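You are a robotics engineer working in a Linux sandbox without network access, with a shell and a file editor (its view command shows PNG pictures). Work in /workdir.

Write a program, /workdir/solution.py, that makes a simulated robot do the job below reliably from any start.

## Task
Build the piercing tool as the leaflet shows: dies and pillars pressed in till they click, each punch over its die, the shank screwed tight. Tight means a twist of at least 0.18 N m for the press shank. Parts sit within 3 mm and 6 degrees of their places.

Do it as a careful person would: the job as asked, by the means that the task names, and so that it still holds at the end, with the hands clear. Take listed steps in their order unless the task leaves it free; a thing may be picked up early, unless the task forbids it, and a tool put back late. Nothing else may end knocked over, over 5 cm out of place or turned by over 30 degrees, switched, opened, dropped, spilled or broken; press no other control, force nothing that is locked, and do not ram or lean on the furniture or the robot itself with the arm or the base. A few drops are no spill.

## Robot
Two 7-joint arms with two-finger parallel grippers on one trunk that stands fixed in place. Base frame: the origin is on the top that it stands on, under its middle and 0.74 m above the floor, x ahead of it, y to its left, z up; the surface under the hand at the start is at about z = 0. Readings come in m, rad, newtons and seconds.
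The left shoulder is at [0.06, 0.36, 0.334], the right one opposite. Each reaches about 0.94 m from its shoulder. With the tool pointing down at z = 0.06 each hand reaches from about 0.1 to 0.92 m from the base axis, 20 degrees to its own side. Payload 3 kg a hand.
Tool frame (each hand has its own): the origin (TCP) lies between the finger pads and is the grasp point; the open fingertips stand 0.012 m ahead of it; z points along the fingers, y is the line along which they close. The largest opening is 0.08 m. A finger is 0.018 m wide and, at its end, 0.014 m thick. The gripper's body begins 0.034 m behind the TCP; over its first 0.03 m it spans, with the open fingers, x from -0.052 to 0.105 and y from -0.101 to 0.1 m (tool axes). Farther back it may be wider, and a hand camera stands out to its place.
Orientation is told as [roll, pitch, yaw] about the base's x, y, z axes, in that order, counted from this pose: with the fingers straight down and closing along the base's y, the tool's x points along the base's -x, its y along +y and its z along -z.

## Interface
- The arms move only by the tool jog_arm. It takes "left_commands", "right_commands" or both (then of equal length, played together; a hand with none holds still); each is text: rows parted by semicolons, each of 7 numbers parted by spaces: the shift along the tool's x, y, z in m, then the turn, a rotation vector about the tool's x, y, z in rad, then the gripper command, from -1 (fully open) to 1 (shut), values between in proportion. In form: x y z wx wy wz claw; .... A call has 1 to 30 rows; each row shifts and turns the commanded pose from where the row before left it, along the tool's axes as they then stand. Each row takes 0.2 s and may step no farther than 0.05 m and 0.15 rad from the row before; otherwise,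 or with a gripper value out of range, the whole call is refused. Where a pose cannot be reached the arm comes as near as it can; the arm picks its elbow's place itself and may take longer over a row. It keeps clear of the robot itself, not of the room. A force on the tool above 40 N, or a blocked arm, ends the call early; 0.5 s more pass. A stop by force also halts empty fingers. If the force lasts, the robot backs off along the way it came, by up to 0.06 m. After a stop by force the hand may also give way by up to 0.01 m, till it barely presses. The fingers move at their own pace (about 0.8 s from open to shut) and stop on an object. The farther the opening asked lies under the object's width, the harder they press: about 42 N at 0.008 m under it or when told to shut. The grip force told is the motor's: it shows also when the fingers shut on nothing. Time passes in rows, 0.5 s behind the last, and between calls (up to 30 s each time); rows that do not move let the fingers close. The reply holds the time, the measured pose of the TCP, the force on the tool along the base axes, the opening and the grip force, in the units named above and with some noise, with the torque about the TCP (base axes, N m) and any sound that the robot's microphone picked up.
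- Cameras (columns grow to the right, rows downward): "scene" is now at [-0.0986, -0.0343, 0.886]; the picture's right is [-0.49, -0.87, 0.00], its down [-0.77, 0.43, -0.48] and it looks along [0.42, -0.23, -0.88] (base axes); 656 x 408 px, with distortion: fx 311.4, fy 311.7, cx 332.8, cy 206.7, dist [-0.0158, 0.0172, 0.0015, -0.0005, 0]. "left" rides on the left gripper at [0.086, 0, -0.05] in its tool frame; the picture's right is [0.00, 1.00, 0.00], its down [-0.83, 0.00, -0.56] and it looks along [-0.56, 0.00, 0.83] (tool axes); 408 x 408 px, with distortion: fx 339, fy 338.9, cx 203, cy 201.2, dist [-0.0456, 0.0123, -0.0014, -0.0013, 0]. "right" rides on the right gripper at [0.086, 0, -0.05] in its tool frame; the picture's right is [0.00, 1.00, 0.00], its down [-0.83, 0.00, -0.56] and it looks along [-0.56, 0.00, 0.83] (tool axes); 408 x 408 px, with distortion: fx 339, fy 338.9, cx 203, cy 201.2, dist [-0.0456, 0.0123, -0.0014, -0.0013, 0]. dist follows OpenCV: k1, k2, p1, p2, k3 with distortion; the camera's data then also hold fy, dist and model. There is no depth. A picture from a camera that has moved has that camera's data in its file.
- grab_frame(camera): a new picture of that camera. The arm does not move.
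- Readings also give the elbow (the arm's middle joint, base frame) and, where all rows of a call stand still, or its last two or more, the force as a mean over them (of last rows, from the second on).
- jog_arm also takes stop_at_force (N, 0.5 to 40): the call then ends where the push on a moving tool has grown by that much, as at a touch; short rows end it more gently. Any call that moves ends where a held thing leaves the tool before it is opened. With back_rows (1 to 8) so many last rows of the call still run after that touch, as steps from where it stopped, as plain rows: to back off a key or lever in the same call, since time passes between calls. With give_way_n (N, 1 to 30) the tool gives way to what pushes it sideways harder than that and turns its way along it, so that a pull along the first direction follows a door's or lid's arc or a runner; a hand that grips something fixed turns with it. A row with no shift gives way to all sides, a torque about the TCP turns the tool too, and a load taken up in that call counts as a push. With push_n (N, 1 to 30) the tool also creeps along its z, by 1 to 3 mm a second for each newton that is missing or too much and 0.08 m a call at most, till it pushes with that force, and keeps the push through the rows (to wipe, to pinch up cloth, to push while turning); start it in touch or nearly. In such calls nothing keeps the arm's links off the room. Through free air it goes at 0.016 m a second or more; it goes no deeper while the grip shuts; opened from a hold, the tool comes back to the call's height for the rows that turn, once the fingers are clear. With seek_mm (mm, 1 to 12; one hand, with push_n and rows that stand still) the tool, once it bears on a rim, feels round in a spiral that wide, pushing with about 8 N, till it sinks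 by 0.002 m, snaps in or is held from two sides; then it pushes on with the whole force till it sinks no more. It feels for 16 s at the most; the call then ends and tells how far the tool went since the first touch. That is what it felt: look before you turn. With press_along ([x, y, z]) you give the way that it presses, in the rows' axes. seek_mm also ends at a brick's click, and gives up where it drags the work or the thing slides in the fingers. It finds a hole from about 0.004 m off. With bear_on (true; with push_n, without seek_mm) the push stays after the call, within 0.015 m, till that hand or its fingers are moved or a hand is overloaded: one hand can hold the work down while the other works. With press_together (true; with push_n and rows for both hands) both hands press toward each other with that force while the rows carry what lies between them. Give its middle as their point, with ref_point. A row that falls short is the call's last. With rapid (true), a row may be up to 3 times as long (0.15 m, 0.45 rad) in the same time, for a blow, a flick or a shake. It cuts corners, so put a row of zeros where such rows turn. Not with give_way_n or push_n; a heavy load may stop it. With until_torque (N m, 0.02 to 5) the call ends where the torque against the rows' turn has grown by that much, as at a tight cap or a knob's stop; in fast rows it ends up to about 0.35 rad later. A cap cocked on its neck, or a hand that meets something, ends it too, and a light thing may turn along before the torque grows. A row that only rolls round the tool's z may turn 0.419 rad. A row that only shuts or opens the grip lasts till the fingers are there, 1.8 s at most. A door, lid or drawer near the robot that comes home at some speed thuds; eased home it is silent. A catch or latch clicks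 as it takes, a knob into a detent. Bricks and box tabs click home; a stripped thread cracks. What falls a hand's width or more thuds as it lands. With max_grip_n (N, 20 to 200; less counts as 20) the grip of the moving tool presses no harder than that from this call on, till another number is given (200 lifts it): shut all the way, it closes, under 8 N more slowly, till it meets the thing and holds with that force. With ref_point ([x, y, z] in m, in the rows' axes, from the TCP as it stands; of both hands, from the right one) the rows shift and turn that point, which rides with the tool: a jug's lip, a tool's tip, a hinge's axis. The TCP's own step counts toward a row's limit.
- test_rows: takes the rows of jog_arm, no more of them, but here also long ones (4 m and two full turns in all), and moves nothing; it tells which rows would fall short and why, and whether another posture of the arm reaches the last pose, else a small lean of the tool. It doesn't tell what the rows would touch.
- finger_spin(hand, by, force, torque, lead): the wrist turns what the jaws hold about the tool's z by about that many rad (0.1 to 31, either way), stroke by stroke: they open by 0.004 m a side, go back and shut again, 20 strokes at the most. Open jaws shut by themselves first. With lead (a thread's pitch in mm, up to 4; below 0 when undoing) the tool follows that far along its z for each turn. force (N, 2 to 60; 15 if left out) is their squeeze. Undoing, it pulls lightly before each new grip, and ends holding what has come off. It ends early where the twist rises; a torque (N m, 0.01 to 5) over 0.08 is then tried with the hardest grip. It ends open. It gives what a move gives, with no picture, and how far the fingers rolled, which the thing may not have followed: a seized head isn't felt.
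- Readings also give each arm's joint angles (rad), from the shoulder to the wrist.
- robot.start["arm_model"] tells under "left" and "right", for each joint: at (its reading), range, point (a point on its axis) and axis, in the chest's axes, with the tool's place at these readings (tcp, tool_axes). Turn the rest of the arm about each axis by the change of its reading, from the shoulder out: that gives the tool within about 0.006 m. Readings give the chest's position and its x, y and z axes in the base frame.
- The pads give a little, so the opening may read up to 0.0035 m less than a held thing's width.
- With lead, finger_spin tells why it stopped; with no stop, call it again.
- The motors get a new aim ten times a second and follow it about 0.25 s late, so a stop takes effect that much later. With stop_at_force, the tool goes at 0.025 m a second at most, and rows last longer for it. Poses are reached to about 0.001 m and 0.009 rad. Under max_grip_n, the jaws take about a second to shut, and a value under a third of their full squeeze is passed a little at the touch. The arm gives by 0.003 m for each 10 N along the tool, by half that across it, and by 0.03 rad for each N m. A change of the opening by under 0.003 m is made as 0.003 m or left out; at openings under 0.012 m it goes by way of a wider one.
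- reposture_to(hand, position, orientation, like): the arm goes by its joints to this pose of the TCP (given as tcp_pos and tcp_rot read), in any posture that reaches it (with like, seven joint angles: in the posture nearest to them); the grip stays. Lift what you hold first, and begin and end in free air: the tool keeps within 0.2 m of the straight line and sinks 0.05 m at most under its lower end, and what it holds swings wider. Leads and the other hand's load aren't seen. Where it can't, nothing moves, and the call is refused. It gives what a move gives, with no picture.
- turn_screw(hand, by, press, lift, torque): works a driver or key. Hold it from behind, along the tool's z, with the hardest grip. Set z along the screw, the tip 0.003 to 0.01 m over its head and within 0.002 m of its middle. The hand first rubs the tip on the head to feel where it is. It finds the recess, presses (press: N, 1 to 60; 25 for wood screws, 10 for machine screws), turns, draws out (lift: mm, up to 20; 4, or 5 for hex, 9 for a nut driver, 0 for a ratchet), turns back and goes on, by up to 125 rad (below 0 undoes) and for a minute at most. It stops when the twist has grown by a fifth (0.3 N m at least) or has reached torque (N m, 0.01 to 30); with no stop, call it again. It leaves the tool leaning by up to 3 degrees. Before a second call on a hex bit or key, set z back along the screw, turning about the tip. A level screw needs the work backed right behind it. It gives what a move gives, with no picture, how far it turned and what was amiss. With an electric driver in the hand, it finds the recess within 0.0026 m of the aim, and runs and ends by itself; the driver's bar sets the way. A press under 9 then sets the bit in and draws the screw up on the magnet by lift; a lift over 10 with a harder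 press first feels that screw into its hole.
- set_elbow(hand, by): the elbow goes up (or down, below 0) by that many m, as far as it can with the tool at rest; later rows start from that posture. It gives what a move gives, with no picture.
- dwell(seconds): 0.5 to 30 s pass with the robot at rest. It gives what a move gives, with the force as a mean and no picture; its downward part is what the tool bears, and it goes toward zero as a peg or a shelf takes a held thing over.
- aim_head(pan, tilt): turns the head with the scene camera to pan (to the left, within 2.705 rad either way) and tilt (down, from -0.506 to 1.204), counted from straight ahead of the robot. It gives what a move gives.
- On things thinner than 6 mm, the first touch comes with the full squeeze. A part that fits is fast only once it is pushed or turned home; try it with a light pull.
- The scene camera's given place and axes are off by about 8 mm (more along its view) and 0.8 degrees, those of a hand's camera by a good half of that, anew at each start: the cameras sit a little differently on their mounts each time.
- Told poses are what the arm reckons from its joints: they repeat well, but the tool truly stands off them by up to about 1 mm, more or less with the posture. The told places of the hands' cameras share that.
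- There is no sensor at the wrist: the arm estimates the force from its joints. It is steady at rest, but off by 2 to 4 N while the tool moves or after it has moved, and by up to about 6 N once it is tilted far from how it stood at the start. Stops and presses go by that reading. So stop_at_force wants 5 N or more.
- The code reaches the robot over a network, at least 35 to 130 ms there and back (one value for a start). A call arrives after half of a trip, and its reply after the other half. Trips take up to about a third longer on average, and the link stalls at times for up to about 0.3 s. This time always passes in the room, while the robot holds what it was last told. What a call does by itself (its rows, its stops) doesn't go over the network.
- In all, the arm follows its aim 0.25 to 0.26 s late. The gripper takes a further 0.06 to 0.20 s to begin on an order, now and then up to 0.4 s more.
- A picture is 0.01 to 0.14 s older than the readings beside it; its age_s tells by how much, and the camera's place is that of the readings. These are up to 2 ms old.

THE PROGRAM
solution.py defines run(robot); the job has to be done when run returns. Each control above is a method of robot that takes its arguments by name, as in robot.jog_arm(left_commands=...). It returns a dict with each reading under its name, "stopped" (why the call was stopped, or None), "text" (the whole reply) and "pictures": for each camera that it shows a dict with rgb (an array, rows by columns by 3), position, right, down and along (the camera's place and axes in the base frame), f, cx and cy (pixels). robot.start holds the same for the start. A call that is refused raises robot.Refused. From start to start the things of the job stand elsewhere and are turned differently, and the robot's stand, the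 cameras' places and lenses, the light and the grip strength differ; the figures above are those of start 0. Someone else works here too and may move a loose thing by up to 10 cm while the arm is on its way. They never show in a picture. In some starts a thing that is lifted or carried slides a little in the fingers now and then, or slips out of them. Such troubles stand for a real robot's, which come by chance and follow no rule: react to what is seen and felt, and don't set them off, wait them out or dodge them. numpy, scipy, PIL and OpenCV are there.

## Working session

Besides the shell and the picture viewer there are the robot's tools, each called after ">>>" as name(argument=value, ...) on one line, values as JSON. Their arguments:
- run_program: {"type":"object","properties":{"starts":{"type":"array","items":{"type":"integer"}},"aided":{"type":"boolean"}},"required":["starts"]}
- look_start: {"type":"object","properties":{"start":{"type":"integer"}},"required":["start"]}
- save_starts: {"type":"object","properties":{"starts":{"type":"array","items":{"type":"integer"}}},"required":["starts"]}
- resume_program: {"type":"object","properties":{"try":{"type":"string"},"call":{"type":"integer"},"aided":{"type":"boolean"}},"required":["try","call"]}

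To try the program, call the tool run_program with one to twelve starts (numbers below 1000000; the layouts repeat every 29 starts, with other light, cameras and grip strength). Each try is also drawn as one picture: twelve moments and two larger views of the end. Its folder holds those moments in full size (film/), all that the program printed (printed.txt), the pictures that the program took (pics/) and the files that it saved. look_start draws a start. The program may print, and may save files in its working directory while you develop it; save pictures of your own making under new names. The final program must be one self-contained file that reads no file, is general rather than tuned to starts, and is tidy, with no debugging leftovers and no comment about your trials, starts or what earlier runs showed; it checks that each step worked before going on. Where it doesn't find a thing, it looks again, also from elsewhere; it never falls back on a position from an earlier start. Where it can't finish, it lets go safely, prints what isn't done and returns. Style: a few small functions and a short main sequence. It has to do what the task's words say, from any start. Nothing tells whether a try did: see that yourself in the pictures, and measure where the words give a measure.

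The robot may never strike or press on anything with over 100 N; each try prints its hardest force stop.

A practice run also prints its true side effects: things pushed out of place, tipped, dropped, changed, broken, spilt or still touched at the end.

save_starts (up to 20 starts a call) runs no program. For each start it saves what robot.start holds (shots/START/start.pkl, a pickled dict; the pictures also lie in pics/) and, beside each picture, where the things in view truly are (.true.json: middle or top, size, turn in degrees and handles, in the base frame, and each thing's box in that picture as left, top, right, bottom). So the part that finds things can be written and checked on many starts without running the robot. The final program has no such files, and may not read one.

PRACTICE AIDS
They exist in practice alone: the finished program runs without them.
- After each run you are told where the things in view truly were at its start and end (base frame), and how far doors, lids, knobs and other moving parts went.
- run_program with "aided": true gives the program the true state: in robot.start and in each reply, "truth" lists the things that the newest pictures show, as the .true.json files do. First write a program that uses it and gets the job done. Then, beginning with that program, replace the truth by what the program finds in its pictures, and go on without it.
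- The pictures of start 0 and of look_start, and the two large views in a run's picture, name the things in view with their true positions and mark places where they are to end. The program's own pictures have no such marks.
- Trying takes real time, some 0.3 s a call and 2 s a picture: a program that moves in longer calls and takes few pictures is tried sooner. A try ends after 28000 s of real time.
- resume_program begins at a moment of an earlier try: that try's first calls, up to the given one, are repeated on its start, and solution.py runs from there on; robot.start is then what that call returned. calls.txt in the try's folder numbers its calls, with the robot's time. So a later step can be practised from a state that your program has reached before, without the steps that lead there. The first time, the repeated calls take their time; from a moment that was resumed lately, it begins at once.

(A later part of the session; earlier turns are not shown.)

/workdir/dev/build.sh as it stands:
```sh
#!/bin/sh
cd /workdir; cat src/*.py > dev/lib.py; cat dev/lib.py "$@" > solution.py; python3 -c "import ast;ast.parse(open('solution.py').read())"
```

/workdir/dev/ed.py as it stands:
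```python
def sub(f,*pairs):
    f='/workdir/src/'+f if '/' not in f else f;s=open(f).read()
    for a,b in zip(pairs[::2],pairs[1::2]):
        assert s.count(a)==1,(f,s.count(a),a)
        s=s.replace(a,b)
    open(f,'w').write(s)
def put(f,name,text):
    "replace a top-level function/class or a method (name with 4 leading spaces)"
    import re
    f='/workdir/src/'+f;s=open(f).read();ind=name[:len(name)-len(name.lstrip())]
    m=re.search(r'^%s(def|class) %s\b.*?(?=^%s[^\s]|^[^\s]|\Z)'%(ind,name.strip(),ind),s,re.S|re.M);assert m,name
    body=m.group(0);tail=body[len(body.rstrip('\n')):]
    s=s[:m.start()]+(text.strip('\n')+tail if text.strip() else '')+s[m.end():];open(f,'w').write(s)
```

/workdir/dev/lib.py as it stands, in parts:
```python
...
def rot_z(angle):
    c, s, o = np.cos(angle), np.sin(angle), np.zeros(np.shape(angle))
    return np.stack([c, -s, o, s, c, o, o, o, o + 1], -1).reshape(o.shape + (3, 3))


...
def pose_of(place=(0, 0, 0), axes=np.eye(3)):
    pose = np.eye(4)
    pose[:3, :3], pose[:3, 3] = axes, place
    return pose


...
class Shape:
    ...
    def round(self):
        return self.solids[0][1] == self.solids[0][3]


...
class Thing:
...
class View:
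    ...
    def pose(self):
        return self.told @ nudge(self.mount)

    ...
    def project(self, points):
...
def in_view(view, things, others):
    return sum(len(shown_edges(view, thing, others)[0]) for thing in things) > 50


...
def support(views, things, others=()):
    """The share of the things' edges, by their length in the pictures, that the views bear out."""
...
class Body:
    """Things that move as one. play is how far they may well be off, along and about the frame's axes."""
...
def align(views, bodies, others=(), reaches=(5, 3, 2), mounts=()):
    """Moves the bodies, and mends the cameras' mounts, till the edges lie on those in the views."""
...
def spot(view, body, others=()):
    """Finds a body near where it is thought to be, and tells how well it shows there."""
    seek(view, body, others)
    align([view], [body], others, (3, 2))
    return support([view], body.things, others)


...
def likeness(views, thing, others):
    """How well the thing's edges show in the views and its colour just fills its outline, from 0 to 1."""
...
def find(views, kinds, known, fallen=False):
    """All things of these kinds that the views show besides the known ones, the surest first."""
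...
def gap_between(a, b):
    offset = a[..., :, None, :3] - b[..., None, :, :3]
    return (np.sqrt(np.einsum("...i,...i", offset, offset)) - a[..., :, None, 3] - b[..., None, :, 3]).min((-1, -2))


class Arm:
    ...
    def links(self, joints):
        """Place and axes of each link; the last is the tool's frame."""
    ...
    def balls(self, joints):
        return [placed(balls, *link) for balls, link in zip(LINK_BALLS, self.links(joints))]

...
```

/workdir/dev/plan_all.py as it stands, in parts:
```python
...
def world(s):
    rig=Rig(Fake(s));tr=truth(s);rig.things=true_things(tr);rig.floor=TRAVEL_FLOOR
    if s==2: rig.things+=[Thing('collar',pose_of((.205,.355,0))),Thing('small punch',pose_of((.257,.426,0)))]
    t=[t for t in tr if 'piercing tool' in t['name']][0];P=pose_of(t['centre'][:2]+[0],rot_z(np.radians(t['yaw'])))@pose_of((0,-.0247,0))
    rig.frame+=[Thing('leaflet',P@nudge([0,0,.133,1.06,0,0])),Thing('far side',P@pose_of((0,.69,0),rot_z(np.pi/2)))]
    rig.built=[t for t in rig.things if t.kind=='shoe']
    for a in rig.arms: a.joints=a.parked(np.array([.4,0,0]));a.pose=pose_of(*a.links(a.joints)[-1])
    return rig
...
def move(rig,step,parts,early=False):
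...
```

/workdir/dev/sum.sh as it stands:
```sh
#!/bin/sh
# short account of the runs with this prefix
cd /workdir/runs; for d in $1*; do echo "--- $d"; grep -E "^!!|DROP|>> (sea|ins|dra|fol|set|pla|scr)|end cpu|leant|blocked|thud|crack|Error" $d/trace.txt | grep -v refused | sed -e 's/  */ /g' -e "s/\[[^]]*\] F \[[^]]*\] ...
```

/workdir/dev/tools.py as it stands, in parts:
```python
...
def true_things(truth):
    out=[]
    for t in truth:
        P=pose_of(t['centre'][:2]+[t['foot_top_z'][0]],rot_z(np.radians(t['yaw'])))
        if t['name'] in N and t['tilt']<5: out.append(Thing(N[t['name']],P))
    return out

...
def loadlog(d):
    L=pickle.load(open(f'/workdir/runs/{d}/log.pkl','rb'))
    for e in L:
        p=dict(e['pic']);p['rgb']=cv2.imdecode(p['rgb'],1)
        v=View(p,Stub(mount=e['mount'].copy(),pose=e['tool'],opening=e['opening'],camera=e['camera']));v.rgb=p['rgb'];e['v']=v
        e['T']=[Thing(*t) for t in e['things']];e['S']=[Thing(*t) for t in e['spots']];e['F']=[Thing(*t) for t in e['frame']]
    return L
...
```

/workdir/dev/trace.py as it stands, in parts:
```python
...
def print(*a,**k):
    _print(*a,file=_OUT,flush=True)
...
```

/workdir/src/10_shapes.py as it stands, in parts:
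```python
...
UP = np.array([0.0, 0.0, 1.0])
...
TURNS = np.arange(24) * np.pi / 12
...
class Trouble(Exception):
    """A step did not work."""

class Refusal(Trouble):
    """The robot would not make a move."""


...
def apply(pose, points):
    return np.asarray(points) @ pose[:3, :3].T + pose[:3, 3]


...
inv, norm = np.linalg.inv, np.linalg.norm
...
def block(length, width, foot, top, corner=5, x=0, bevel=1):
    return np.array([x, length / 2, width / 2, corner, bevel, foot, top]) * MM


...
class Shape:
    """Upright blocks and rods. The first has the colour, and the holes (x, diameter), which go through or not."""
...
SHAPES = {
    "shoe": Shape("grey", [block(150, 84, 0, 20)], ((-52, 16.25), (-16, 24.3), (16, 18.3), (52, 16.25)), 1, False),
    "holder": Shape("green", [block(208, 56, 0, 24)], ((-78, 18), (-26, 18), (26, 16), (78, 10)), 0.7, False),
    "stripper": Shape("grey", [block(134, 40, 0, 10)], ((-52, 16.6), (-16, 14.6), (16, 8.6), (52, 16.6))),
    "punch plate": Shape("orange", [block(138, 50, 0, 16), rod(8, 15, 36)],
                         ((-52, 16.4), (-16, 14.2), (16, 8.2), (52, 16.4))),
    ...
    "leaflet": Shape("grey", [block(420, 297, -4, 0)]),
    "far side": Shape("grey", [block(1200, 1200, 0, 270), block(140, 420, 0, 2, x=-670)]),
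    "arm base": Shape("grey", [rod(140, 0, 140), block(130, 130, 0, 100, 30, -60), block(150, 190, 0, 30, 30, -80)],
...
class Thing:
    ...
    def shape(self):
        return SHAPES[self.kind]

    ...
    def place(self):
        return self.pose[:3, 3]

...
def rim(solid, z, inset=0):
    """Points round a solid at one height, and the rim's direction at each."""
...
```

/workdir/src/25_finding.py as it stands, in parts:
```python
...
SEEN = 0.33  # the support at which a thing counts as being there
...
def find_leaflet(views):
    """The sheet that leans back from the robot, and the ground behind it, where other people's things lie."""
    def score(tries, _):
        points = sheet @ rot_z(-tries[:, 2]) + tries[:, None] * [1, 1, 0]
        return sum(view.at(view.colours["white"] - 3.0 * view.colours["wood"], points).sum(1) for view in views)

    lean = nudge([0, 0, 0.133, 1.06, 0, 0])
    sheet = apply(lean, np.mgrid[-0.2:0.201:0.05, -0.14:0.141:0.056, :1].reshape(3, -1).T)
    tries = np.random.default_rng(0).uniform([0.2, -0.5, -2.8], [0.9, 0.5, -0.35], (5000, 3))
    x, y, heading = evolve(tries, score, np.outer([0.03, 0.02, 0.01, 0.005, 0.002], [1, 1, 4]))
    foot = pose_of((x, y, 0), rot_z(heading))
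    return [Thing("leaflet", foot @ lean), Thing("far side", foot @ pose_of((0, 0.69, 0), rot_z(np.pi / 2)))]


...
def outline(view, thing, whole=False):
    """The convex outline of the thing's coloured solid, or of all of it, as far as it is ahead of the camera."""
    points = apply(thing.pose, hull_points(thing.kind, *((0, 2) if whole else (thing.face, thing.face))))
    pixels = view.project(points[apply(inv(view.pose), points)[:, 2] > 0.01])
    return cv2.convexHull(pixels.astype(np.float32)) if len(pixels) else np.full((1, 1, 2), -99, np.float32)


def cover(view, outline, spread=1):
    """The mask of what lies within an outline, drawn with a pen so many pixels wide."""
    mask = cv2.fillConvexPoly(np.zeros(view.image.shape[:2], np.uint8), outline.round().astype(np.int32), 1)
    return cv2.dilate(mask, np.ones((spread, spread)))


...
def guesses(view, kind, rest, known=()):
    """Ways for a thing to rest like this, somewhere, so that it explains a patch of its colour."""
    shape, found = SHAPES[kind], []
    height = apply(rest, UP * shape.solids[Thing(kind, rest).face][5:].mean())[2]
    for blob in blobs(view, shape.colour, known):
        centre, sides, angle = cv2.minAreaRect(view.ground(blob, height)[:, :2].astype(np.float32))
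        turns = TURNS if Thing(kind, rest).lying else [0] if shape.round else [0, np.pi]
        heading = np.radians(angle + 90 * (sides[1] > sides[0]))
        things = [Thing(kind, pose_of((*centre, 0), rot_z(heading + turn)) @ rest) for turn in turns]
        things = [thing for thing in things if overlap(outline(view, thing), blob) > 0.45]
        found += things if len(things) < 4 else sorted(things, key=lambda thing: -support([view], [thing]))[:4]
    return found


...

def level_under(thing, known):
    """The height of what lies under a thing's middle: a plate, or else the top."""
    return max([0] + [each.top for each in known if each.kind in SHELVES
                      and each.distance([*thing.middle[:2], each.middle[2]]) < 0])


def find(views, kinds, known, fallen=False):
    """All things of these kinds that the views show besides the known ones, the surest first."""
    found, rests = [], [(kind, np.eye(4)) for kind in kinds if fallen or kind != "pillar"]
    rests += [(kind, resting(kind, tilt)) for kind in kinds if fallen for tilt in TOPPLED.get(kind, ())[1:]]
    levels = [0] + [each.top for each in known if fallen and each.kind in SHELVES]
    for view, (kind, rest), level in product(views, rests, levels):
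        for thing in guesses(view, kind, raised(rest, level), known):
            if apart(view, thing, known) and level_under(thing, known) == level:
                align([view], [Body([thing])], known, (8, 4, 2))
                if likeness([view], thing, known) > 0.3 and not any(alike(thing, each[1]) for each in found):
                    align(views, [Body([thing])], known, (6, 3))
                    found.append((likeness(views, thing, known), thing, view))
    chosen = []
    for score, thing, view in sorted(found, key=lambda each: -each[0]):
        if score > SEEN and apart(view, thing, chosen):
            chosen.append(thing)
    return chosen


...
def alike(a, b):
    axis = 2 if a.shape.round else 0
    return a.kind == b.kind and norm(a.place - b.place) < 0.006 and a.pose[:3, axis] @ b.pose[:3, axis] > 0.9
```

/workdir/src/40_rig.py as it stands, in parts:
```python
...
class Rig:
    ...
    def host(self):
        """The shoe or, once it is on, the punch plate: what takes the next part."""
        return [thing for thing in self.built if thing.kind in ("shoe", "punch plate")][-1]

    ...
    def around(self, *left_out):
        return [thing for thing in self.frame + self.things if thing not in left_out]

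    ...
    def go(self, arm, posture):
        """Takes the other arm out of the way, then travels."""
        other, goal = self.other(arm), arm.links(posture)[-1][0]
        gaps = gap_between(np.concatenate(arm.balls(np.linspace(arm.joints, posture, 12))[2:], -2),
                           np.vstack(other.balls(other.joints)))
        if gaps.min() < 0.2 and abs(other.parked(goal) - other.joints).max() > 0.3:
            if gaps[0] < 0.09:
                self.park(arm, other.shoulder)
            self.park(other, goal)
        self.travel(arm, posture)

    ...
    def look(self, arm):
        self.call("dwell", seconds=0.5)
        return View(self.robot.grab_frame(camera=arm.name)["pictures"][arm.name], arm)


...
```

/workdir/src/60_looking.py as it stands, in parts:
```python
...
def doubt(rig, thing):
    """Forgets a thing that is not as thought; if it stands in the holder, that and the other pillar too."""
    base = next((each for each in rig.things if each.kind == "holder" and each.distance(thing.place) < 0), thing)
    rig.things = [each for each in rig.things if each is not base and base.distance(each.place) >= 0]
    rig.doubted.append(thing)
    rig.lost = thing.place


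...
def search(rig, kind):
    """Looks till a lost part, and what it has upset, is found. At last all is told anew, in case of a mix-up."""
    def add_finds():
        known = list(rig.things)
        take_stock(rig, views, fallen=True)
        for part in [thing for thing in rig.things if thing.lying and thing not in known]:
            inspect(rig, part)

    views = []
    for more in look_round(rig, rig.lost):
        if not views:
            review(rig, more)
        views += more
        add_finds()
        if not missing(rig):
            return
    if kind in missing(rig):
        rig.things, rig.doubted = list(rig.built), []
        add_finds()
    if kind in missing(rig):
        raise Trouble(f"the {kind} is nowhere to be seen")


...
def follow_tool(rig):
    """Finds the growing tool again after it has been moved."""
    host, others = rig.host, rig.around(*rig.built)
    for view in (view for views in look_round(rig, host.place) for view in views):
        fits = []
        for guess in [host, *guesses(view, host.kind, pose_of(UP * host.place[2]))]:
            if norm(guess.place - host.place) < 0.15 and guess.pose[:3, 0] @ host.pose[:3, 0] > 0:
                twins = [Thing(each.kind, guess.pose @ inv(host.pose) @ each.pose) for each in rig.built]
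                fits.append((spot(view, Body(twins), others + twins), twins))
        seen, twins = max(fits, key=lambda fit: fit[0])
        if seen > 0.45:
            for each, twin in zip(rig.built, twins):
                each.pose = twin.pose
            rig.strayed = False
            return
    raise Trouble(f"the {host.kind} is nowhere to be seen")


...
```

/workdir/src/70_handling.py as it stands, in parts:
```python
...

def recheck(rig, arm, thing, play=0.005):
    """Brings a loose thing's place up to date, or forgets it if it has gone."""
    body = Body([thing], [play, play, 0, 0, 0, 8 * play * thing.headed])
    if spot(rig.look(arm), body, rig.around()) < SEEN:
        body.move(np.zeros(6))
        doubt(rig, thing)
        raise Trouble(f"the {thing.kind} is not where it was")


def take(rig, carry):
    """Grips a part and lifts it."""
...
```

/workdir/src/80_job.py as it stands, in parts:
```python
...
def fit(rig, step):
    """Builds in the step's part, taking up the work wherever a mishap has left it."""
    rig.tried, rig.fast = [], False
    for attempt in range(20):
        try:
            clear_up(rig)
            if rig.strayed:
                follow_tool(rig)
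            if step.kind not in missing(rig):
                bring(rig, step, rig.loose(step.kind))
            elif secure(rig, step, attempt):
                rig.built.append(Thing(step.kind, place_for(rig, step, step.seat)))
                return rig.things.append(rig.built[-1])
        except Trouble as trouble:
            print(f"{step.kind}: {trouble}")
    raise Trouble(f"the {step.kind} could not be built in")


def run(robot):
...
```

```bash
cd /workdir && grep -n "whole" src/*.py | cut -c1-140; grep "find.*stripper" runs/039_start39/trace.txt | grep -o "('stripper[^)]*)"; grep "spot.*stripper" runs/039_start39/trace.txt | head -12; cat > tmp/e8.py <<'E'
import sys; sys.path[:0]=['/workdir/dev']
from tools import *
L=loadlog('039_start39')
def yaw(t): return round(np.degrees(np.arctan2(t.pose[1,0],t.pose[0,0])))
print([(e['call'],yaw(t)) for i,e in enumerate(L) for t in e['T'] if t.kind=='stripper' and i%8==4])
for a,b in((88,146),(146,204),(204,263)):
    V=[e['v'] for e in L if a<e['call']<=b];F=L[20]['F']
    t=[t for t in L[20]['T'] if t.kind=='stripper'][0];out=[]
    for flip in(0,np.pi):
        w=Thing('stripper',t.pose@pose_of(axes=rot_z(flip)));align(V,[Body([w])],F,(6,3));out.append((yaw(w),round(likeness(V,w,F),2),[round(support([v],[w],F),2) for v in V if in_view(v,[w],F)]))
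    print(out,[(yaw(t),round(likeness(V,t,F),2)) for t in find(V,['stripper'],F,True)])
E
python3 tmp/e8.py | sed 's/np.float64//g'
```

```text
src/25_finding.py:26:    mask = cover(view, outline(view, thing, whole=True), 7)
src/25_finding.py:50:def outline(view, thing, whole=False):
src/25_finding.py:52:    points = apply(thing.pose, hull_points(thing.kind, *((0, 2) if whole else (thing.face, thing.face))))
src/40_rig.py:101:            hand, whole = np.concatenate([tip, balls[6]], -2), np.concatenate([tip, *balls[2:]], -2)
src/40_rig.py:102:            loose = np.minimum(gap_to_things(hand, self.things), lowest(whole) - self.floor) * 1.6
('stripper', 0.77, [573.0, -467.0, -0.0], 0)
('stripper', 0.78, [573.0, -467.0, 0.0], 0)
('stripper', 0.8, [573.0, -467.0, 0.0], 0)
('stripper', 0.56, [570.0, -468.0, 0.0], 0)
   spot v107 stripper 0.52 [2.8 1.2 0.  0.  0.  6.6]
   spot v108 stripper 0.51 [-0.1 -0.1  0.   0.   0.   1.1]
   spot v109 stripper 0.41 [ 0.2 -0.  -0.2 -1.6  0.5 -1. ]
   spot v109 stripper 0.40 [ 0.2 -0.  -0.2 -1.6  0.5 -1.1]
   spot v109 stripper 0.40 [ 0.2 -0.  -0.2 -1.6  0.5 -1.1]
   spot v110 stripper 0.43 [ 0.2 -0.1 -0.2 -1.6  0.1 -1.1]
   spot v110 stripper 0.43 [ 0.2 -0.1 -0.2 -1.6  0.  -1.1]
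   spot v110 stripper 0.44 [  0.3  -0.2  -1.2  -0.8 -19.9   1.3]
   spot v111 stripper 0.53 [ 0.4 -0.2  0.1  0.   0.   0. ]
   spot v111 stripper 0.53 [  0.5  -0.2 -15.8   0.    0.    0. ]
   spot v111 stripper 0.19 [-0.1 -0.2 -3.8  0.   0.   0. ]
   spot v111 stripper 0.19 [-0.2 -0.1 -3.1  0.   0.   0. ]
[(61, -165), (94, -165), (120, -165), (149, -164), (178, -164), (207, -164), (238, -164), (266, 15), (293, 15), (320, 15), (421, 15), (489, 15), (543, 16), (603, -45), (659, -45), (713, -45), (799, -45)]
[(-164, (0.78), [(0.71), (0.81), (0.83), (0.68)]), (16, (0.68), [(0.59), (0.7), (0.71), (0.72)])] [(-164, (0.78))]
[(-165, (0.8), [(0.75), (0.8), (0.84)]), (15, (0.68), [(0.62), (0.68), (0.72)])] [(-164, (0.8))]
[(-164, (0.75), [(0.71), (0.79), (0.65), (0.81)]), (16, (0.69), [(0.63), (0.68), (0.67), (0.82)])] [(15, (0.56))]
```

```bash
cd /workdir/dev && python3 - <<'E'
from ed import *
sub('10_shapes.py','''    "far side": Shape("grey", [block(1200, 1200, 0, 270), block(140, 420, 0, 2, x=-670)]),''',
'''    "far side": Shape("grey", [block(1200, 1200, 0, 270, x=750), block(80, 440, 0, 270, x=130), block(140, 420, 0, 2, x=20)]),''',
'''class Refusal(Trouble):''','''class Loss(Trouble):
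    """A thing was sought everywhere in vain."""


class Refusal(Trouble):''')
sub('25_finding.py','''foot @ pose_of((0, 0.69, 0), rot_z(np.pi / 2))''','''foot @ pose_of(axes=rot_z(np.pi / 2))''',
'''    mask = cover(view, outline(view, thing, whole=True), 7)''','''    mask = np.max([cover(view, outline(view, thing, solid), 7) for solid in range(len(thing.shape.solids))], axis=0)''',
'''[0] if shape.round else [0, np.pi]''','''[0]''',
'''                    align(views, [Body([thing])], known, (6, 3))
''','''                    align(views, [Body([thing])], known, (6, 3))
                    turn_about(views, thing, known)
''',
'''def level_under(''','''def turn_about(views, thing, others, margin=0):
    """Turns a plate end for end if its holes show better so; tells whether it did."""
    twin, others = Thing(thing.kind, thing.pose @ pose_of(axes=rot_z(np.pi))), [each for each in others if each is not thing]
    if better := not thing.shape.round and support(views, [twin], others) > support(views, [thing], others) + margin:
        thing.pose = twin.pose
    return better


def level_under(''')
put('25_finding.py','hull_points','''@cache
def hull_points(kind, solid):
    solid = SHAPES[kind].solids[solid]
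    return np.vstack([rim(solid, z)[0] for z in np.linspace(*solid[5:], 2 + int((solid[6] - solid[5]) / 0.05))])
''')
put('25_finding.py','outline','''def outline(view, thing, solid=None):
    """The convex outline of one of the thing's solids, or of its coloured one, as far as it is ahead of the camera."""
    points = apply(thing.pose, hull_points(thing.kind, thing.face if solid is None else solid))
    pixels = view.project(points[apply(inv(view.pose), points)[:, 2] > 0.01])
    return cv2.convexHull(pixels.astype(np.float32)) if len(pixels) else np.full((1, 1, 2), -99, np.float32)
''')
put('70_handling.py','recheck','''def recheck(rig, arm, thing, play=0.005):
    """Brings a loose thing's place up to date, or forgets it if it has gone."""
    view, body = rig.look(arm), Body([thing], [play, play, 0, 0, 0, 8 * play * thing.headed])
    if spot(view, body, rig.around()) < SEEN:
        body.move(np.zeros(6))
        doubt(rig, thing)
        raise Trouble(f"the {thing.kind} is not where it was")
    if turn_about([view], thing, rig.around(), 0.06):
        raise Trouble(f"the {thing.kind} lies the other way round")
''')
sub('40_rig.py','''        """Takes the other arm out of the way, then travels."""
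        other, goal = self.other(arm), arm.links(posture)[-1][0]
        gaps = gap_between(np.concatenate(arm.balls(np.linspace(arm.joints, posture, 12))[2:], -2),
                           np.vstack(other.balls(other.joints)))
        if gaps.min() < 0.2 and abs(other.parked(goal) - other.joints).max() > 0.3:
''','''        """Takes the other arm aside if it is in the way, then travels."""
        other, goal = self.other(arm), arm.links(posture)[-1][0]
        way = np.concatenate(arm.balls(np.linspace(arm.joints, posture, 12))[2:], -2)
        gaps, parked = (gap_between(way, np.vstack(other.balls(joints))) for joints in (other.joints, other.parked(goal)))
        if (np.minimum(parked, 0.1 if arm.load else 0.2) - gaps).max() > 0.015:
''')
sub('60_looking.py','''        raise Trouble(f"the {kind} is nowhere to be seen")''','''        raise Loss(f"the {kind} is nowhere to be seen")''','''    raise Trouble(f"the {host.kind} is nowhere to be seen")''','''    raise Loss(f"the {host.kind} is nowhere to be seen")''',
'''        for guess in [host, *guesses(view, host.kind, pose_of(UP * host.place[2]))]:
            if norm(guess.place - host.place) < 0.15 and guess.pose[:3, 0] @ host.pose[:3, 0] > 0:
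                twins = [Thing(each.kind, guess.pose @ inv(host.pose) @ each.pose) for each in rig.built]
''','''        for guess, turn in product([host, *guesses(view, host.kind, pose_of(UP * host.place[2]))], TURNS[::12]):
            change = guess.pose @ pose_of(axes=rot_z(turn)) @ inv(host.pose)
            if norm(guess.place - host.place) < 0.15 and change[0, 0] > 0:
                twins = [Thing(each.kind, change @ each.pose) for each in rig.built]
''')
sub('80_job.py','''    rig.tried, rig.fast = [], False
''','''    rig.tried, rig.fast, losses = [], False, 0
''','''            print(f"{step.kind}: {trouble}")
''','''            print(f"{step.kind}: {trouble}")
            if (losses := losses + isinstance(trouble, Loss)) > 3:
                break
''')
E
cd ..; sed -i "s/Thing('far side',P@pose_of((0,.69,0),rot_z(np.pi\/2)))/Thing('far side',P@pose_of((0,0,0),rot_z(np.pi\/2)))/" dev/plan_all.py; grep -n "far side\|\.69" dev/*.py | cut -c1-160 | grep -v "^dev/lib"; sh dev/build.sh; cat dev/test_find.py; grep -n "def alike" -A4 src/25_finding.py
```

```text
dev/exp_margin.py:9:    rig.frame+=[Thing('leaflet',P@nudge([0,0,.133,1.06,0,0])),Thing('far side',P@pose_of((0,.69,0)))];rig.floor=.1
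dev/exp_rows.py:7:    rig.frame+=[Thing(k,np.array(p)) for k,p in [('leaflet', [[-0.7071, 0.3457, -0.6168, 0.6044], [-0.7071, -0.3457, 0.6168, 0.0536], [0.0, 0.
dev/plan_all.py:9:    rig.frame+=[Thing('leaflet',P@nudge([0,0,.133,1.06,0,0])),Thing('far side',P@pose_of((0,0,0),rot_z(np.pi/2)))]
"survey views of logged runs: weakest true finds, false finds, pillar supports"
from tools import *
import os
def old_support(views, things, others=()):
    borne = shown = 0
    for view, thing in product(views, things):
        if match := match_edges(view, thing, 3, others):
            errors = misfit(view, apply(thing.pose, match[0]), match)
            borne, shown = borne + match[3] @ np.exp(-(errors / 1.4) ** 2), shown + len(errors)
    return borne / max(shown, 30)
if os.environ.get('OLD'): lib.support=support=old_support
def load(d):
    L=loadlog(d);L=[e for e in L[:12] if not e['things']];M={'left':np.zeros(6),'right':np.zeros(6)};T={}
    for e in L:
        e['v'].mount=M[e['h']]
        for t in true_things(e['truth'] or []): T[t.kind,*(t.place*100).round()]=t
    return [e['v'] for e in L],list(T.values())
if __name__=='__main__':
  for s in sys.argv[1:]:
    t0=time.time();V,T=load(s);F=FRAME+find_leaflet(V)
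    calibrate(V,find(V,["shoe","punch plate","holder"],F),F);align(V,[Body([F[-2]],[.015,.015,0,0,0,.04])],reaches=(16,10,6,3))
    out=[];bad=[];H=find(V,['holder'],F)[:1];P=[]
    for h in H:
        for x,_ in h.shape.holes:
            p=Thing('pillar',h.pose@pose_of((x*MM,0,.005)));P.append(round(float(support([v for v in V if norm((v.eye-p.place)[:2])>.08],[p],F+H)),2))
            if P[-1]>.4: H=H+[p]
    found=find(V,[k for k in KINDS if k!='holder'],F+H)
    for t in found:
        d=min([norm((t.place-u.place)[:2])+(not t.shape.round and t.kind!='stripper' and t.pose[:3,0]@u.pose[:3,0]<0)*.1 for u in T if u.kind==t.kind]+[9])
        (out if d<.005 else bad).append('%s %.2f'%(t.kind,likeness(V,t,F+H)))
    print(s[:3]+s[9:],len(out),*out[-3:],'| BAD',*bad,'| pil',P,'%.0fs'%(time.time()-t0),flush=True)
156:def alike(a, b):
157-    axis = 2 if a.shape.round else 0
158-    return a.kind == b.kind and norm(a.place - b.place) < 0.006 and a.pose[:3, axis] @ b.pose[:3, axis] > 0.9
159-
160-
```

```bash
cd /workdir && sed -i "s/ and t.kind!='stripper'//" dev/test_find.py && cd dev && (python3 test_find.py 039_start39 039_start66 039_start59 039_start33 039_start34 038_start29 038_start38 > ../tmp/o1.txt 2>&1 & python3 test_find.py 038_start43 038_start46 034_start36 034_start44 034_start45 034_start48 032_start25 > ../tmp/o2.txt 2>&1; wait); cd ..; cat tmp/o1.txt tmp/o2.txt; python3 - <<'E'
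import sys; sys.path[:0]=['/workdir/dev']
from tools import *
L=loadlog('039_start39');F=L[20]['F'];F[-1].pose=F[-1].pose@pose_of((-.69,0,0))
for i in (20,21,22,23): print([(t.kind,(t.place*1e3).round(),t.lying,round(likeness([L[i]['v']],t,F),2)) for t in find([L[i]['v']],['large die'],F+L[i]['T'],True)])
for i in (107,108):
    t=L[i]['S'][0];print(t.kind,support([L[i]['v']],[t]),turn_about([L[i]['v']],t,F,.06),support([L[i]['v']],[t]))
E
```

```text
03939 12 shank 0.65 large punch 0.62 collar 0.61 | BAD | pil [0.6, 0.62, 0.13, 0.03] 36s
03966 12 small die 0.58 large punch 0.55 collar 0.54 | BAD | pil [0.61, 0.6, 0.17, 0.07] 34s
03959 12 collar 0.74 collar 0.71 shank 0.53 | BAD | pil [0.74, 0.69, 0.16, 0.04] 37s
03933 12 large punch 0.66 collar 0.65 small punch 0.64 | BAD | pil [0.61, 0.64, 0.12, 0.04] 21s
03934 12 shank 0.60 large punch 0.57 small punch 0.51 | BAD | pil [0.54, 0.51, 0.13, 0.05] 29s
03829 12 collar 0.63 small punch 0.63 shank 0.60 | BAD | pil [0.58, 0.59, 0.13, 0.06] 31s
03838 12 small punch 0.67 collar 0.66 shank 0.62 | BAD | pil [0.61, 0.61, 0.15, 0.05] 29s
03843 12 collar 0.67 small punch 0.64 shank 0.63 | BAD | pil [0.62, 0.69, 0.13, 0.02] 40s
03846 12 shank 0.64 large punch 0.64 small punch 0.61 | BAD | pil [0.61, 0.58, 0.14, 0.05] 25s
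03436 12 collar 0.65 collar 0.60 shank 0.56 | BAD | pil [0.6, 0.62, 0.15, 0.06] 24s
03444 11 shank 0.62 small punch 0.61 large punch 0.55 | BAD small punch 0.46 | pil [0.62, 0.57, 0.16, 0.06] 29s
03445 12 collar 0.70 collar 0.67 shank 0.66 | BAD | pil [0.65, 0.65, 0.17, 0.05] 25s
03448 12 small punch 0.66 collar 0.63 shank 0.59 | BAD | pil [0.59, 0.66, 0.13, 0.05] 32s
03225 12 large punch 0.65 shank 0.63 collar 0.57 | BAD | pil [0.67, 0.69, 0.13, 0.02] 22s
[('large die', array([340., 101.,   0.]), np.False_, np.float64(0.72))]
[]
[('large die', array([339., 101.,   0.]), np.False_, np.float64(0.76))]
[('large die', array([340., 100.,   0.]), np.False_, np.float64(0.75))]
stripper 0.5240267236427044 True 0.6528954833695043
stripper 0.5136628474785564 True 0.6951369351047172
```

```bash
cd /workdir && sh dev/build.sh dev/trace.py
```

```text
(no output)
```

>>> run_program(starts=[42,49,50,51,81], aided=true)

```text
start 42: the program ran to its end; ended at 1338 s after 614 calls; force stops 0; side effects: none; picture: runs/040_start42/film.png
truly, at the start (base frame, m): die shoe middle [0.251, 0.34, 0.01], turned -120.0 degrees; stripper collar middle [0.301, -0.019, 0.006], turned -153.0 degrees; blue die spring middle [0.281, 0.118, 0.014], turned -103.0 degrees; stripper collar middle [0.338, 0.281, 0.006], turned 47.0 degrees; blue die spring middle [0.332, 0.053, 0.014], turned 14.0 degrees; large piercing punch middle [0.57, 0.306, 0.031], turned -80.0 degrees; small piercing punch middle [0.357, 0.217, 0.031], turned -59.0 degrees; black stripper plate middle [0.185, 0.054, 0.005], turned 70.0 degrees; orange punch plate middle [0.498, 0.213, 0.018], turned 54.0 degrees; guide pillar middle [0.564, 0.409, 0.052], turned -135.0 degrees; guide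 pillar middle [0.528, 0.372, 0.052], turned -135.0 degrees; large die button middle [0.472, 0.52, 0.01], turned 127.0 degrees; small die button middle [0.471, 0.416, 0.01], turned 118.0 degrees; press shank middle [0.37, 0.446, 0.018], turned -91.0 degrees; piercing tool leaflet middle [0.53, 0.0, 0.133], turned -134.0 degrees; pillar and punch holder middle [0.509, 0.354, 0.012], turned -135.0 degrees
truly, at the end (base frame, m): die shoe middle [0.252, 0.339, 0.01], turned -120.0 degrees; black stripper plate middle [0.252, 0.339, 0.037], turned -120.0 degrees; orange punch plate middle [0.252, 0.339, 0.088], turned -120.0 degrees; guide pillar middle [0.226, 0.294, 0.051], turned 179.0 degrees; guide pillar middle [0.278, 0.384, 0.051], turned -45.0 degrees; press shank middle [0.252, 0.339, 0.114], turned -51.0 degrees

start 49: the program ran to its end; ended at 1275 s after 579 calls; force stops 1, the hardest at 40 N; side effects: none; picture: runs/040_start49/film.png
truly, at the start (base frame, m): die shoe middle [0.298, -0.31, 0.01], turned -159.0 degrees; stripper collar middle [0.566, -0.277, 0.006], turned 153.0 degrees; blue die spring middle [0.358, -0.139, 0.014], turned -153.0 degrees; stripper collar middle [0.546, -0.546, 0.006], turned 77.0 degrees; blue die spring middle [0.422, -0.347, 0.014], turned -64.0 degrees; large piercing punch middle [0.179, -0.292, 0.031], turned -54.0 degrees; small piercing punch middle [0.403, -0.398, 0.031], turned -164.0 degrees; black stripper plate middle [0.702, -0.332, 0.005], turned -44.0 degrees; orange punch plate middle [0.502, -0.395, 0.018], turned -138.0 degrees; guide pillar middle [0.124, -0.062, 0.052], turned -20.0 degrees; guide pillar middle [0.172, -0.08, 0.052], turned -20.0 degrees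; large die button middle [0.434, -0.251, 0.01], turned -62.0 degrees; small die button middle [0.298, -0.016, 0.01], turned 56.0 degrees; press shank middle [0.127, -0.201, 0.018], turned 15.0 degrees; piercing tool leaflet middle [0.557, -0.027, 0.133], turned -42.0 degrees
truly, at the end (base frame, m): die shoe middle [0.298, -0.309, 0.01], turned -158.0 degrees; large piercing punch middle [0.313, -0.304, 0.065], turned -18.0 degrees; black stripper plate middle [0.298, -0.31, 0.037], turned -158.0 degrees; orange punch plate middle [0.298, -0.309, 0.088], turned -158.0 degrees; guide pillar middle [0.25, -0.329, 0.051], turned 22.0 degrees; guide pillar middle [0.346, -0.29, 0.051], turned 126.0 degrees; press shank middle [0.298, -0.309, 0.114], turned -73.0 degrees

start 50: the program ran to its end; ended at 1215 s after 558 calls; force stops 2, the hardest at 45 N; side effects: none; picture: runs/040_start50/film.png
truly, at the start (base frame, m): die shoe middle [0.259, 0.183, 0.01], turned -135.0 degrees; stripper collar middle [0.147, -0.157, 0.006], turned -144.0 degrees; blue die spring middle [0.239, 0.286, 0.014], turned -63.0 degrees; stripper collar middle [0.124, -0.032, 0.006], turned 68.0 degrees; blue die spring middle [0.031, 0.195, 0.014], turned -110.0 degrees; large piercing punch middle [0.188, 0.214, 0.031], turned -93.0 degrees; black stripper plate middle [0.126, 0.099, 0.005], turned 115.0 degrees; orange punch plate middle [0.238, -0.035, 0.018], turned -125.0 degrees; guide pillar middle [0.469, 0.369, 0.052], turned -132.0 degrees; guide pillar middle [0.435, 0.331, 0.052], turned -132.0 degrees; large die button middle [0.34, 0.026, 0.01], turned -115.0 degrees; small die button middle [0.483, 0.194, 0.01], turned 5.0 degrees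; press shank middle [0.295, 0.332, 0.018], turned -45.0 degrees; piercing tool leaflet middle [0.564, 0.002, 0.133], turned -135.0 degrees; reducer leaflet middle [0.818, -0.111, 0.133], turned 45.0 degrees; pillar and punch holder middle [0.417, 0.311, 0.012], turned -132.0 degrees
truly, at the end (base frame, m): die shoe middle [0.259, 0.185, 0.01], turned -135.0 degrees; stripper collar middle [0.296, 0.222, 0.026], turned 174.0 degrees; blue die spring middle [0.297, 0.221, 0.056], turned 140.0 degrees; large piercing punch middle [0.271, 0.196, 0.065], turned 59.0 degrees; small piercing punch middle [0.248, 0.173, 0.065], turned 57.0 degrees; black stripper plate middle [0.259, 0.185, 0.037], turned -135.0 degrees; orange punch plate middle [0.259, 0.185, 0.088], turned -135.0 degrees; guide pillar middle [0.222, 0.148, 0.051], turned 60.0 degrees; guide pillar middle [0.296, 0.221, 0.051], turned -91.0 degrees; large die button middle [0.27, 0.196, 0.019], turned -70.0 degrees; small die button middle [0.248, 0.173, 0.019], turned 51.0 degrees; press shank middle [0.259, 0.185, 0.114], turned -73.0 degrees

start 51: the simulator could not run this start; take another

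start 81: the program ran to its end; ended at 1155 s after 539 calls; force stops 0; side effects: none; picture: runs/040_start81/film.png
truly, at the start (base frame, m): die shoe middle [0.403, 0.186, 0.01], turned -31.0 degrees; stripper collar middle [0.309, -0.09, 0.006], turned -130.0 degrees; blue die spring middle [0.236, 0.19, 0.014], turned 179.0 degrees; stripper collar middle [0.201, 0.281, 0.006], turned -115.0 degrees; blue die spring middle [0.267, 0.326, 0.014], turned 84.0 degrees; large piercing punch middle [0.498, 0.478, 0.031], turned -100.0 degrees; small piercing punch middle [0.346, 0.48, 0.031], turned -121.0 degrees; black stripper plate middle [0.163, 0.104, 0.005], turned -123.0 degrees; orange punch plate middle [0.298, 0.042, 0.018], turned 29.0 degrees; guide pillar middle [0.558, 0.444, 0.052], turned -133.0 degrees; guide pillar middle [0.522, 0.406, 0.052], turned -133.0 degrees; large die button middle [0.295, 0.162, 0.01], turned -177.0 degrees; small die button middle [0.587, 0.217, 0.01], turned -61.0 degrees; press shank middle [0.667, 0.321, 0.018], turned 151.0 degrees; piercing tool leaflet middle [0.62, 0.038, 0.133], turned -135.0 degrees; pillar and punch holder middle [0.505, 0.387, 0.012], turned -133.0 degrees
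truly, at the end (base frame, m): die shoe middle [0.403, 0.187, 0.01], turned -31.0 degrees; blue die spring middle [0.358, 0.213, 0.056], turned 50.0 degrees; blue die spring middle [0.448, 0.159, 0.056], turned 53.0 degrees; large piercing punch middle [0.389, 0.195, 0.065], turned 93.0 degrees; black stripper plate middle [0.403, 0.186, 0.037], turned -32.0 degrees; orange punch plate middle [0.403, 0.187, 0.088], turned -31.0 degrees; guide pillar middle [0.358, 0.213, 0.051], turned 164.0 degrees; guide pillar middle [0.448, 0.16, 0.051], turned -136.0 degrees; press shank middle [0.403, 0.187, 0.114], turned -155.0 degrees
```

```bash
cd /workdir; ls runs | tail -5; sh dev/sum.sh 040 22; cat > dev/chk.sh <<'E'
#!/bin/sh
# clicks, tightness and seats of the runs with this prefix
cd /workdir; for d in runs/$1*; do echo "$d snaps $(grep -c snap $d/trace.txt) tight $(grep -c 'rose to the torque' $d/trace.txt) seats $(grep seated $d/trace.txt | awk '{printf "%s ",$2}')"; done
E
sh dev/chk.sh 040
```

```text
039_start66
040_start42
040_start49
040_start50
040_start81
--- 040_start42
 >> set_down #322; >> set_down #526;end cpu199;
--- 040_start49
end cpu172;
--- 040_start50
!! #405 the punch plate lies the other way round;end cpu178;
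--- 040_start81
!! #232 the collar is not where it was; >> search #233;end cpu141;
runs/040_start42 snaps 4 tight 2 seats -0.1 -0.6 0.1 -0.1 -0.0 -0.0 0.1 0.0 0.1 
runs/040_start49 snaps 4 tight 2 seats 0.3 0.5 -0.1 0.1 0.2 -0.1 -0.1 -0.3 -0.8 
runs/040_start50 snaps 4 tight 2 seats 0.3 -0.5 -0.1 -0.5 -0.3 0.1 -0.3 -0.1 -0.4 
runs/040_start81 snaps 4 tight 2 seats -0.2 -0.3 0.1 -0.6 -0.3 0.3 0.1 -0.4 -1.4 
```

```bash
cd /workdir && cat > tmp/e8.py <<'E'
import sys; sys.path[:0]=['/workdir/dev']
from tools import *
from test_find import load
def yaw(t): return round(np.degrees(np.arctan2(t.pose[1,0],t.pose[0,0])))
for d in sys.argv[1:]:
    L=loadlog(d);V=[e['v'] for e in L[:12]];e=L[13];F=e['F'];T={t.kind:t for x in L[:12] for t in true_things(x['truth'] or [])};out=[]
    M={}
    for x in L[12:]:
        M.setdefault(x['h'],x['mount'])
    for x in L[:12]: x['v'].mount=M.get(x['h'],x['mount'])
    for t in e['T']:
        if t.kind in('shoe','stripper','punch plate'):
            ok=t.pose[:3,0]@T[t.kind].pose[:3,0]>0;w=Thing(t.kind,t.pose@pose_of(axes=rot_z(np.pi)));o=[x for x in F+e['T'] if x is not t]
            a,b=support(V,[t],o),support(V,[w],o);out.append('%s %s %.2f/%.2f'%(t.kind[:5],'ok' if ok else 'WRONG',a,b))
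    print(d,*out)
E
python3 tmp/e8.py 040_start50 040_start42 040_start49 040_start81 039_start33 039_start34 039_start39 039_start59 039_start66 038_start29 038_start38 038_start43 038_start46; grep -B3 -A8 "other way" runs/040_start50/trace.txt | sed -e 's/  */ /g' | cut -c1-120; grep "  find" runs/040_start50/trace.txt | head -3 | cut -c1-700
```

```text
040_start50 strip ok 0.78/0.69 shoe ok 0.76/0.63 punch WRONG 0.48/0.47
040_start42 punch ok 0.82/0.76 shoe ok 0.81/0.68 strip ok 0.72/0.64
040_start49 punch ok 0.75/0.68 strip ok 0.73/0.64 shoe ok 0.73/0.62
040_start81 punch ok 0.82/0.74 shoe ok 0.80/0.63 strip ok 0.70/0.64
039_start33 punch ok 0.81/0.74 strip ok 0.79/0.70 shoe ok 0.72/0.61
039_start34 punch ok 0.73/0.67 strip ok 0.70/0.62 shoe ok 0.66/0.57
039_start39 strip ok 0.77/0.64 punch ok 0.77/0.71 shoe ok 0.75/0.60
039_start59 punch ok 0.83/0.75 shoe ok 0.82/0.64 strip ok 0.81/0.71
039_start66 shoe ok 0.79/0.63 punch ok 0.78/0.70 strip ok 0.72/0.66
038_start29 shoe ok 0.76/0.62 punch ok 0.76/0.69 strip ok 0.71/0.62
038_start38 punch ok 0.84/0.76 shoe ok 0.82/0.67 strip ok 0.74/0.65
038_start43 punch ok 0.84/0.75 shoe ok 0.78/0.64 strip ok 0.75/0.68
038_start46 punch ok 0.79/0.72 strip ok 0.76/0.66 shoe ok 0.73/0.59
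 #402 rep r t765 [226.3 -35.3 145.9] F [1.3 0. 0.2] w21.8 sl0.51 
 #403 rep r t767 [237.6 -35.2 196.6] F [ 1.5 0. -0.4] w21.8 sl0.35 
 spot v61 punch plate 0.53 [-0.4 -0.1 0. 0. 0. -6.6]
!! #405 the punch plate lies the other way round
punch plate: the punch plate lies the other way round
 take right punch plate [236.9 -35.2 0. ] slant 0.00 cost 0.6+0.6
 #406 rep r t773 [237.2 -36.1 196.1] F [-0.2 1.7 -0.3] w21.8 sl0.34 
 spot v62 punch plate 0.70 [ 0.4 -0.1 0. 0. 0. 1.6]
 #409 jog r t778 [236. -36.1 61.9] F [ 0.6 1.5 -1.1] w21.8 sl0.37 
 spot v63 punch plate 0.68 [-0.2 0.3 0. 0. 0. -1.8]
 #412 jog r t781 [236.2 -35.1 29.4] F [-0.3 2.2 -0.9] w21.8 sl0.41 
 #413 jog r t782 [236.3 -35.2 29.3] F [ 0. 1. -1.2] w7.7 sl0.41 
 #414 jog r t784 [236.3 -35.4 53.7] F [-0.1 1.9 -4.2] w7.7 foot [237. -35.1 24.4] sl0.38 
  find [('punch plate', 0.53, [234.0, -35.0, -0.0], 0), ('holder', 0.51, [416.0, 309.0, 0.0], 0), ('shoe', 0.5, [255.0, 183.0, 0.0], 0)]
  find [('holder', 0.78, [417.0, 312.0, 0.0], 0)]
  find [('spring', 0.87, [238.0, 287.0, 0.0], 0), ('spring', 0.85, [30.0, 196.0, 0.0], 0), ('small punch', 0.81, [253.0, 409.0, 0.0], 0), ('small die', 0.81, [483.0, 195.0, 0.0], 0), ('large die', 0.8, [340.0, 27.0, 0.0], 0), ('stripper', 0.78, [125.0, 99.0, 0.0], 0), ('shoe', 0.76, [258.0, 184.0, 0.0], 0), ('shank', 0.7, [295.0, 333.0, 0.0], 0), ('collar', 0.69, [123.0, -31.0, 0.0], 0), ('collar', 0.68, [146.0, -156.0, 0.0], 0), ('large punch', 0.6, [188.0, 215.0, 0.0], 0), ('punch plate', 0.48, [240.0, -30.0, 0.0], 0)]
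```

```bash
cd /workdir/dev && python3 - <<'E'
from ed import *
sub('25_finding.py','''                if likeness([view], thing, known) > 0.3 and not any(alike(thing, each[1]) for each in found):
''','''                if likeness([view], thing, known) > max([0.3] + [each[0] + 0.12 for each in found if alike(thing, each[1])]):
''')
E
cd ..; sh dev/build.sh; cd dev; sed -i "s/\*out\[-3:\]/*out[-2:],'plates',*[o[-4:] for o in out if o[:4] in('shoe','stri','punc')]/" test_find.py; (python3 test_find.py 040_start50 040_start42 040_start49 040_start81 039_start39 039_start66 > ../tmp/o1.txt 2>&1 & python3 test_find.py 038_start43 038_start46 034_start36 034_start44 034_start45 034_start48  > ../tmp/o2.txt 2>&1; wait); cd ..; cat tmp/o1.txt tmp/o2.txt; sh dev/build.sh dev/trace.py
```

```text
04050 12 collar 0.68 large punch 0.60 plates 0.80 0.78 0.76 | BAD | pil [0.64, 0.69, 0.17, 0.07] 51s
04042 12 small punch 0.70 collar 0.69 plates 0.82 0.80 0.72 | BAD | pil [0.57, 0.69, 0.16, 0.04] 28s
04049 12 collar 0.65 shank 0.63 plates 0.74 0.73 0.73 | BAD | pil [0.49, 0.53, 0.15, 0.06] 25s
04081 12 shank 0.62 large punch 0.60 plates 0.82 0.80 0.68 | BAD | pil [0.64, 0.64, 0.12, 0.01] 26s
03939 12 large punch 0.62 collar 0.62 plates 0.77 0.77 0.75 | BAD | pil [0.6, 0.62, 0.13, 0.03] 30s
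03966 12 large punch 0.55 collar 0.54 plates 0.79 0.78 0.72 | BAD | pil [0.61, 0.6, 0.17, 0.07] 30s
03843 12 small punch 0.64 shank 0.63 plates 0.84 0.78 0.75 | BAD | pil [0.62, 0.69, 0.13, 0.02] 51s
03846 12 large punch 0.64 small punch 0.61 plates 0.80 0.76 0.74 | BAD | pil [0.61, 0.57, 0.14, 0.05] 24s
03436 12 collar 0.60 shank 0.56 plates 0.80 0.77 0.76 | BAD | pil [0.6, 0.62, 0.15, 0.06] 24s
03444 11 small punch 0.61 large punch 0.55 plates 0.74 0.72 0.67 | BAD small punch 0.46 | pil [0.62, 0.57, 0.16, 0.06] 27s
03445 12 collar 0.67 shank 0.66 plates 0.84 0.82 0.78 | BAD | pil [0.65, 0.66, 0.17, 0.05] 28s
03448 12 collar 0.64 shank 0.59 plates 0.81 0.78 0.77 | BAD | pil [0.59, 0.66, 0.13, 0.05] 31s
```

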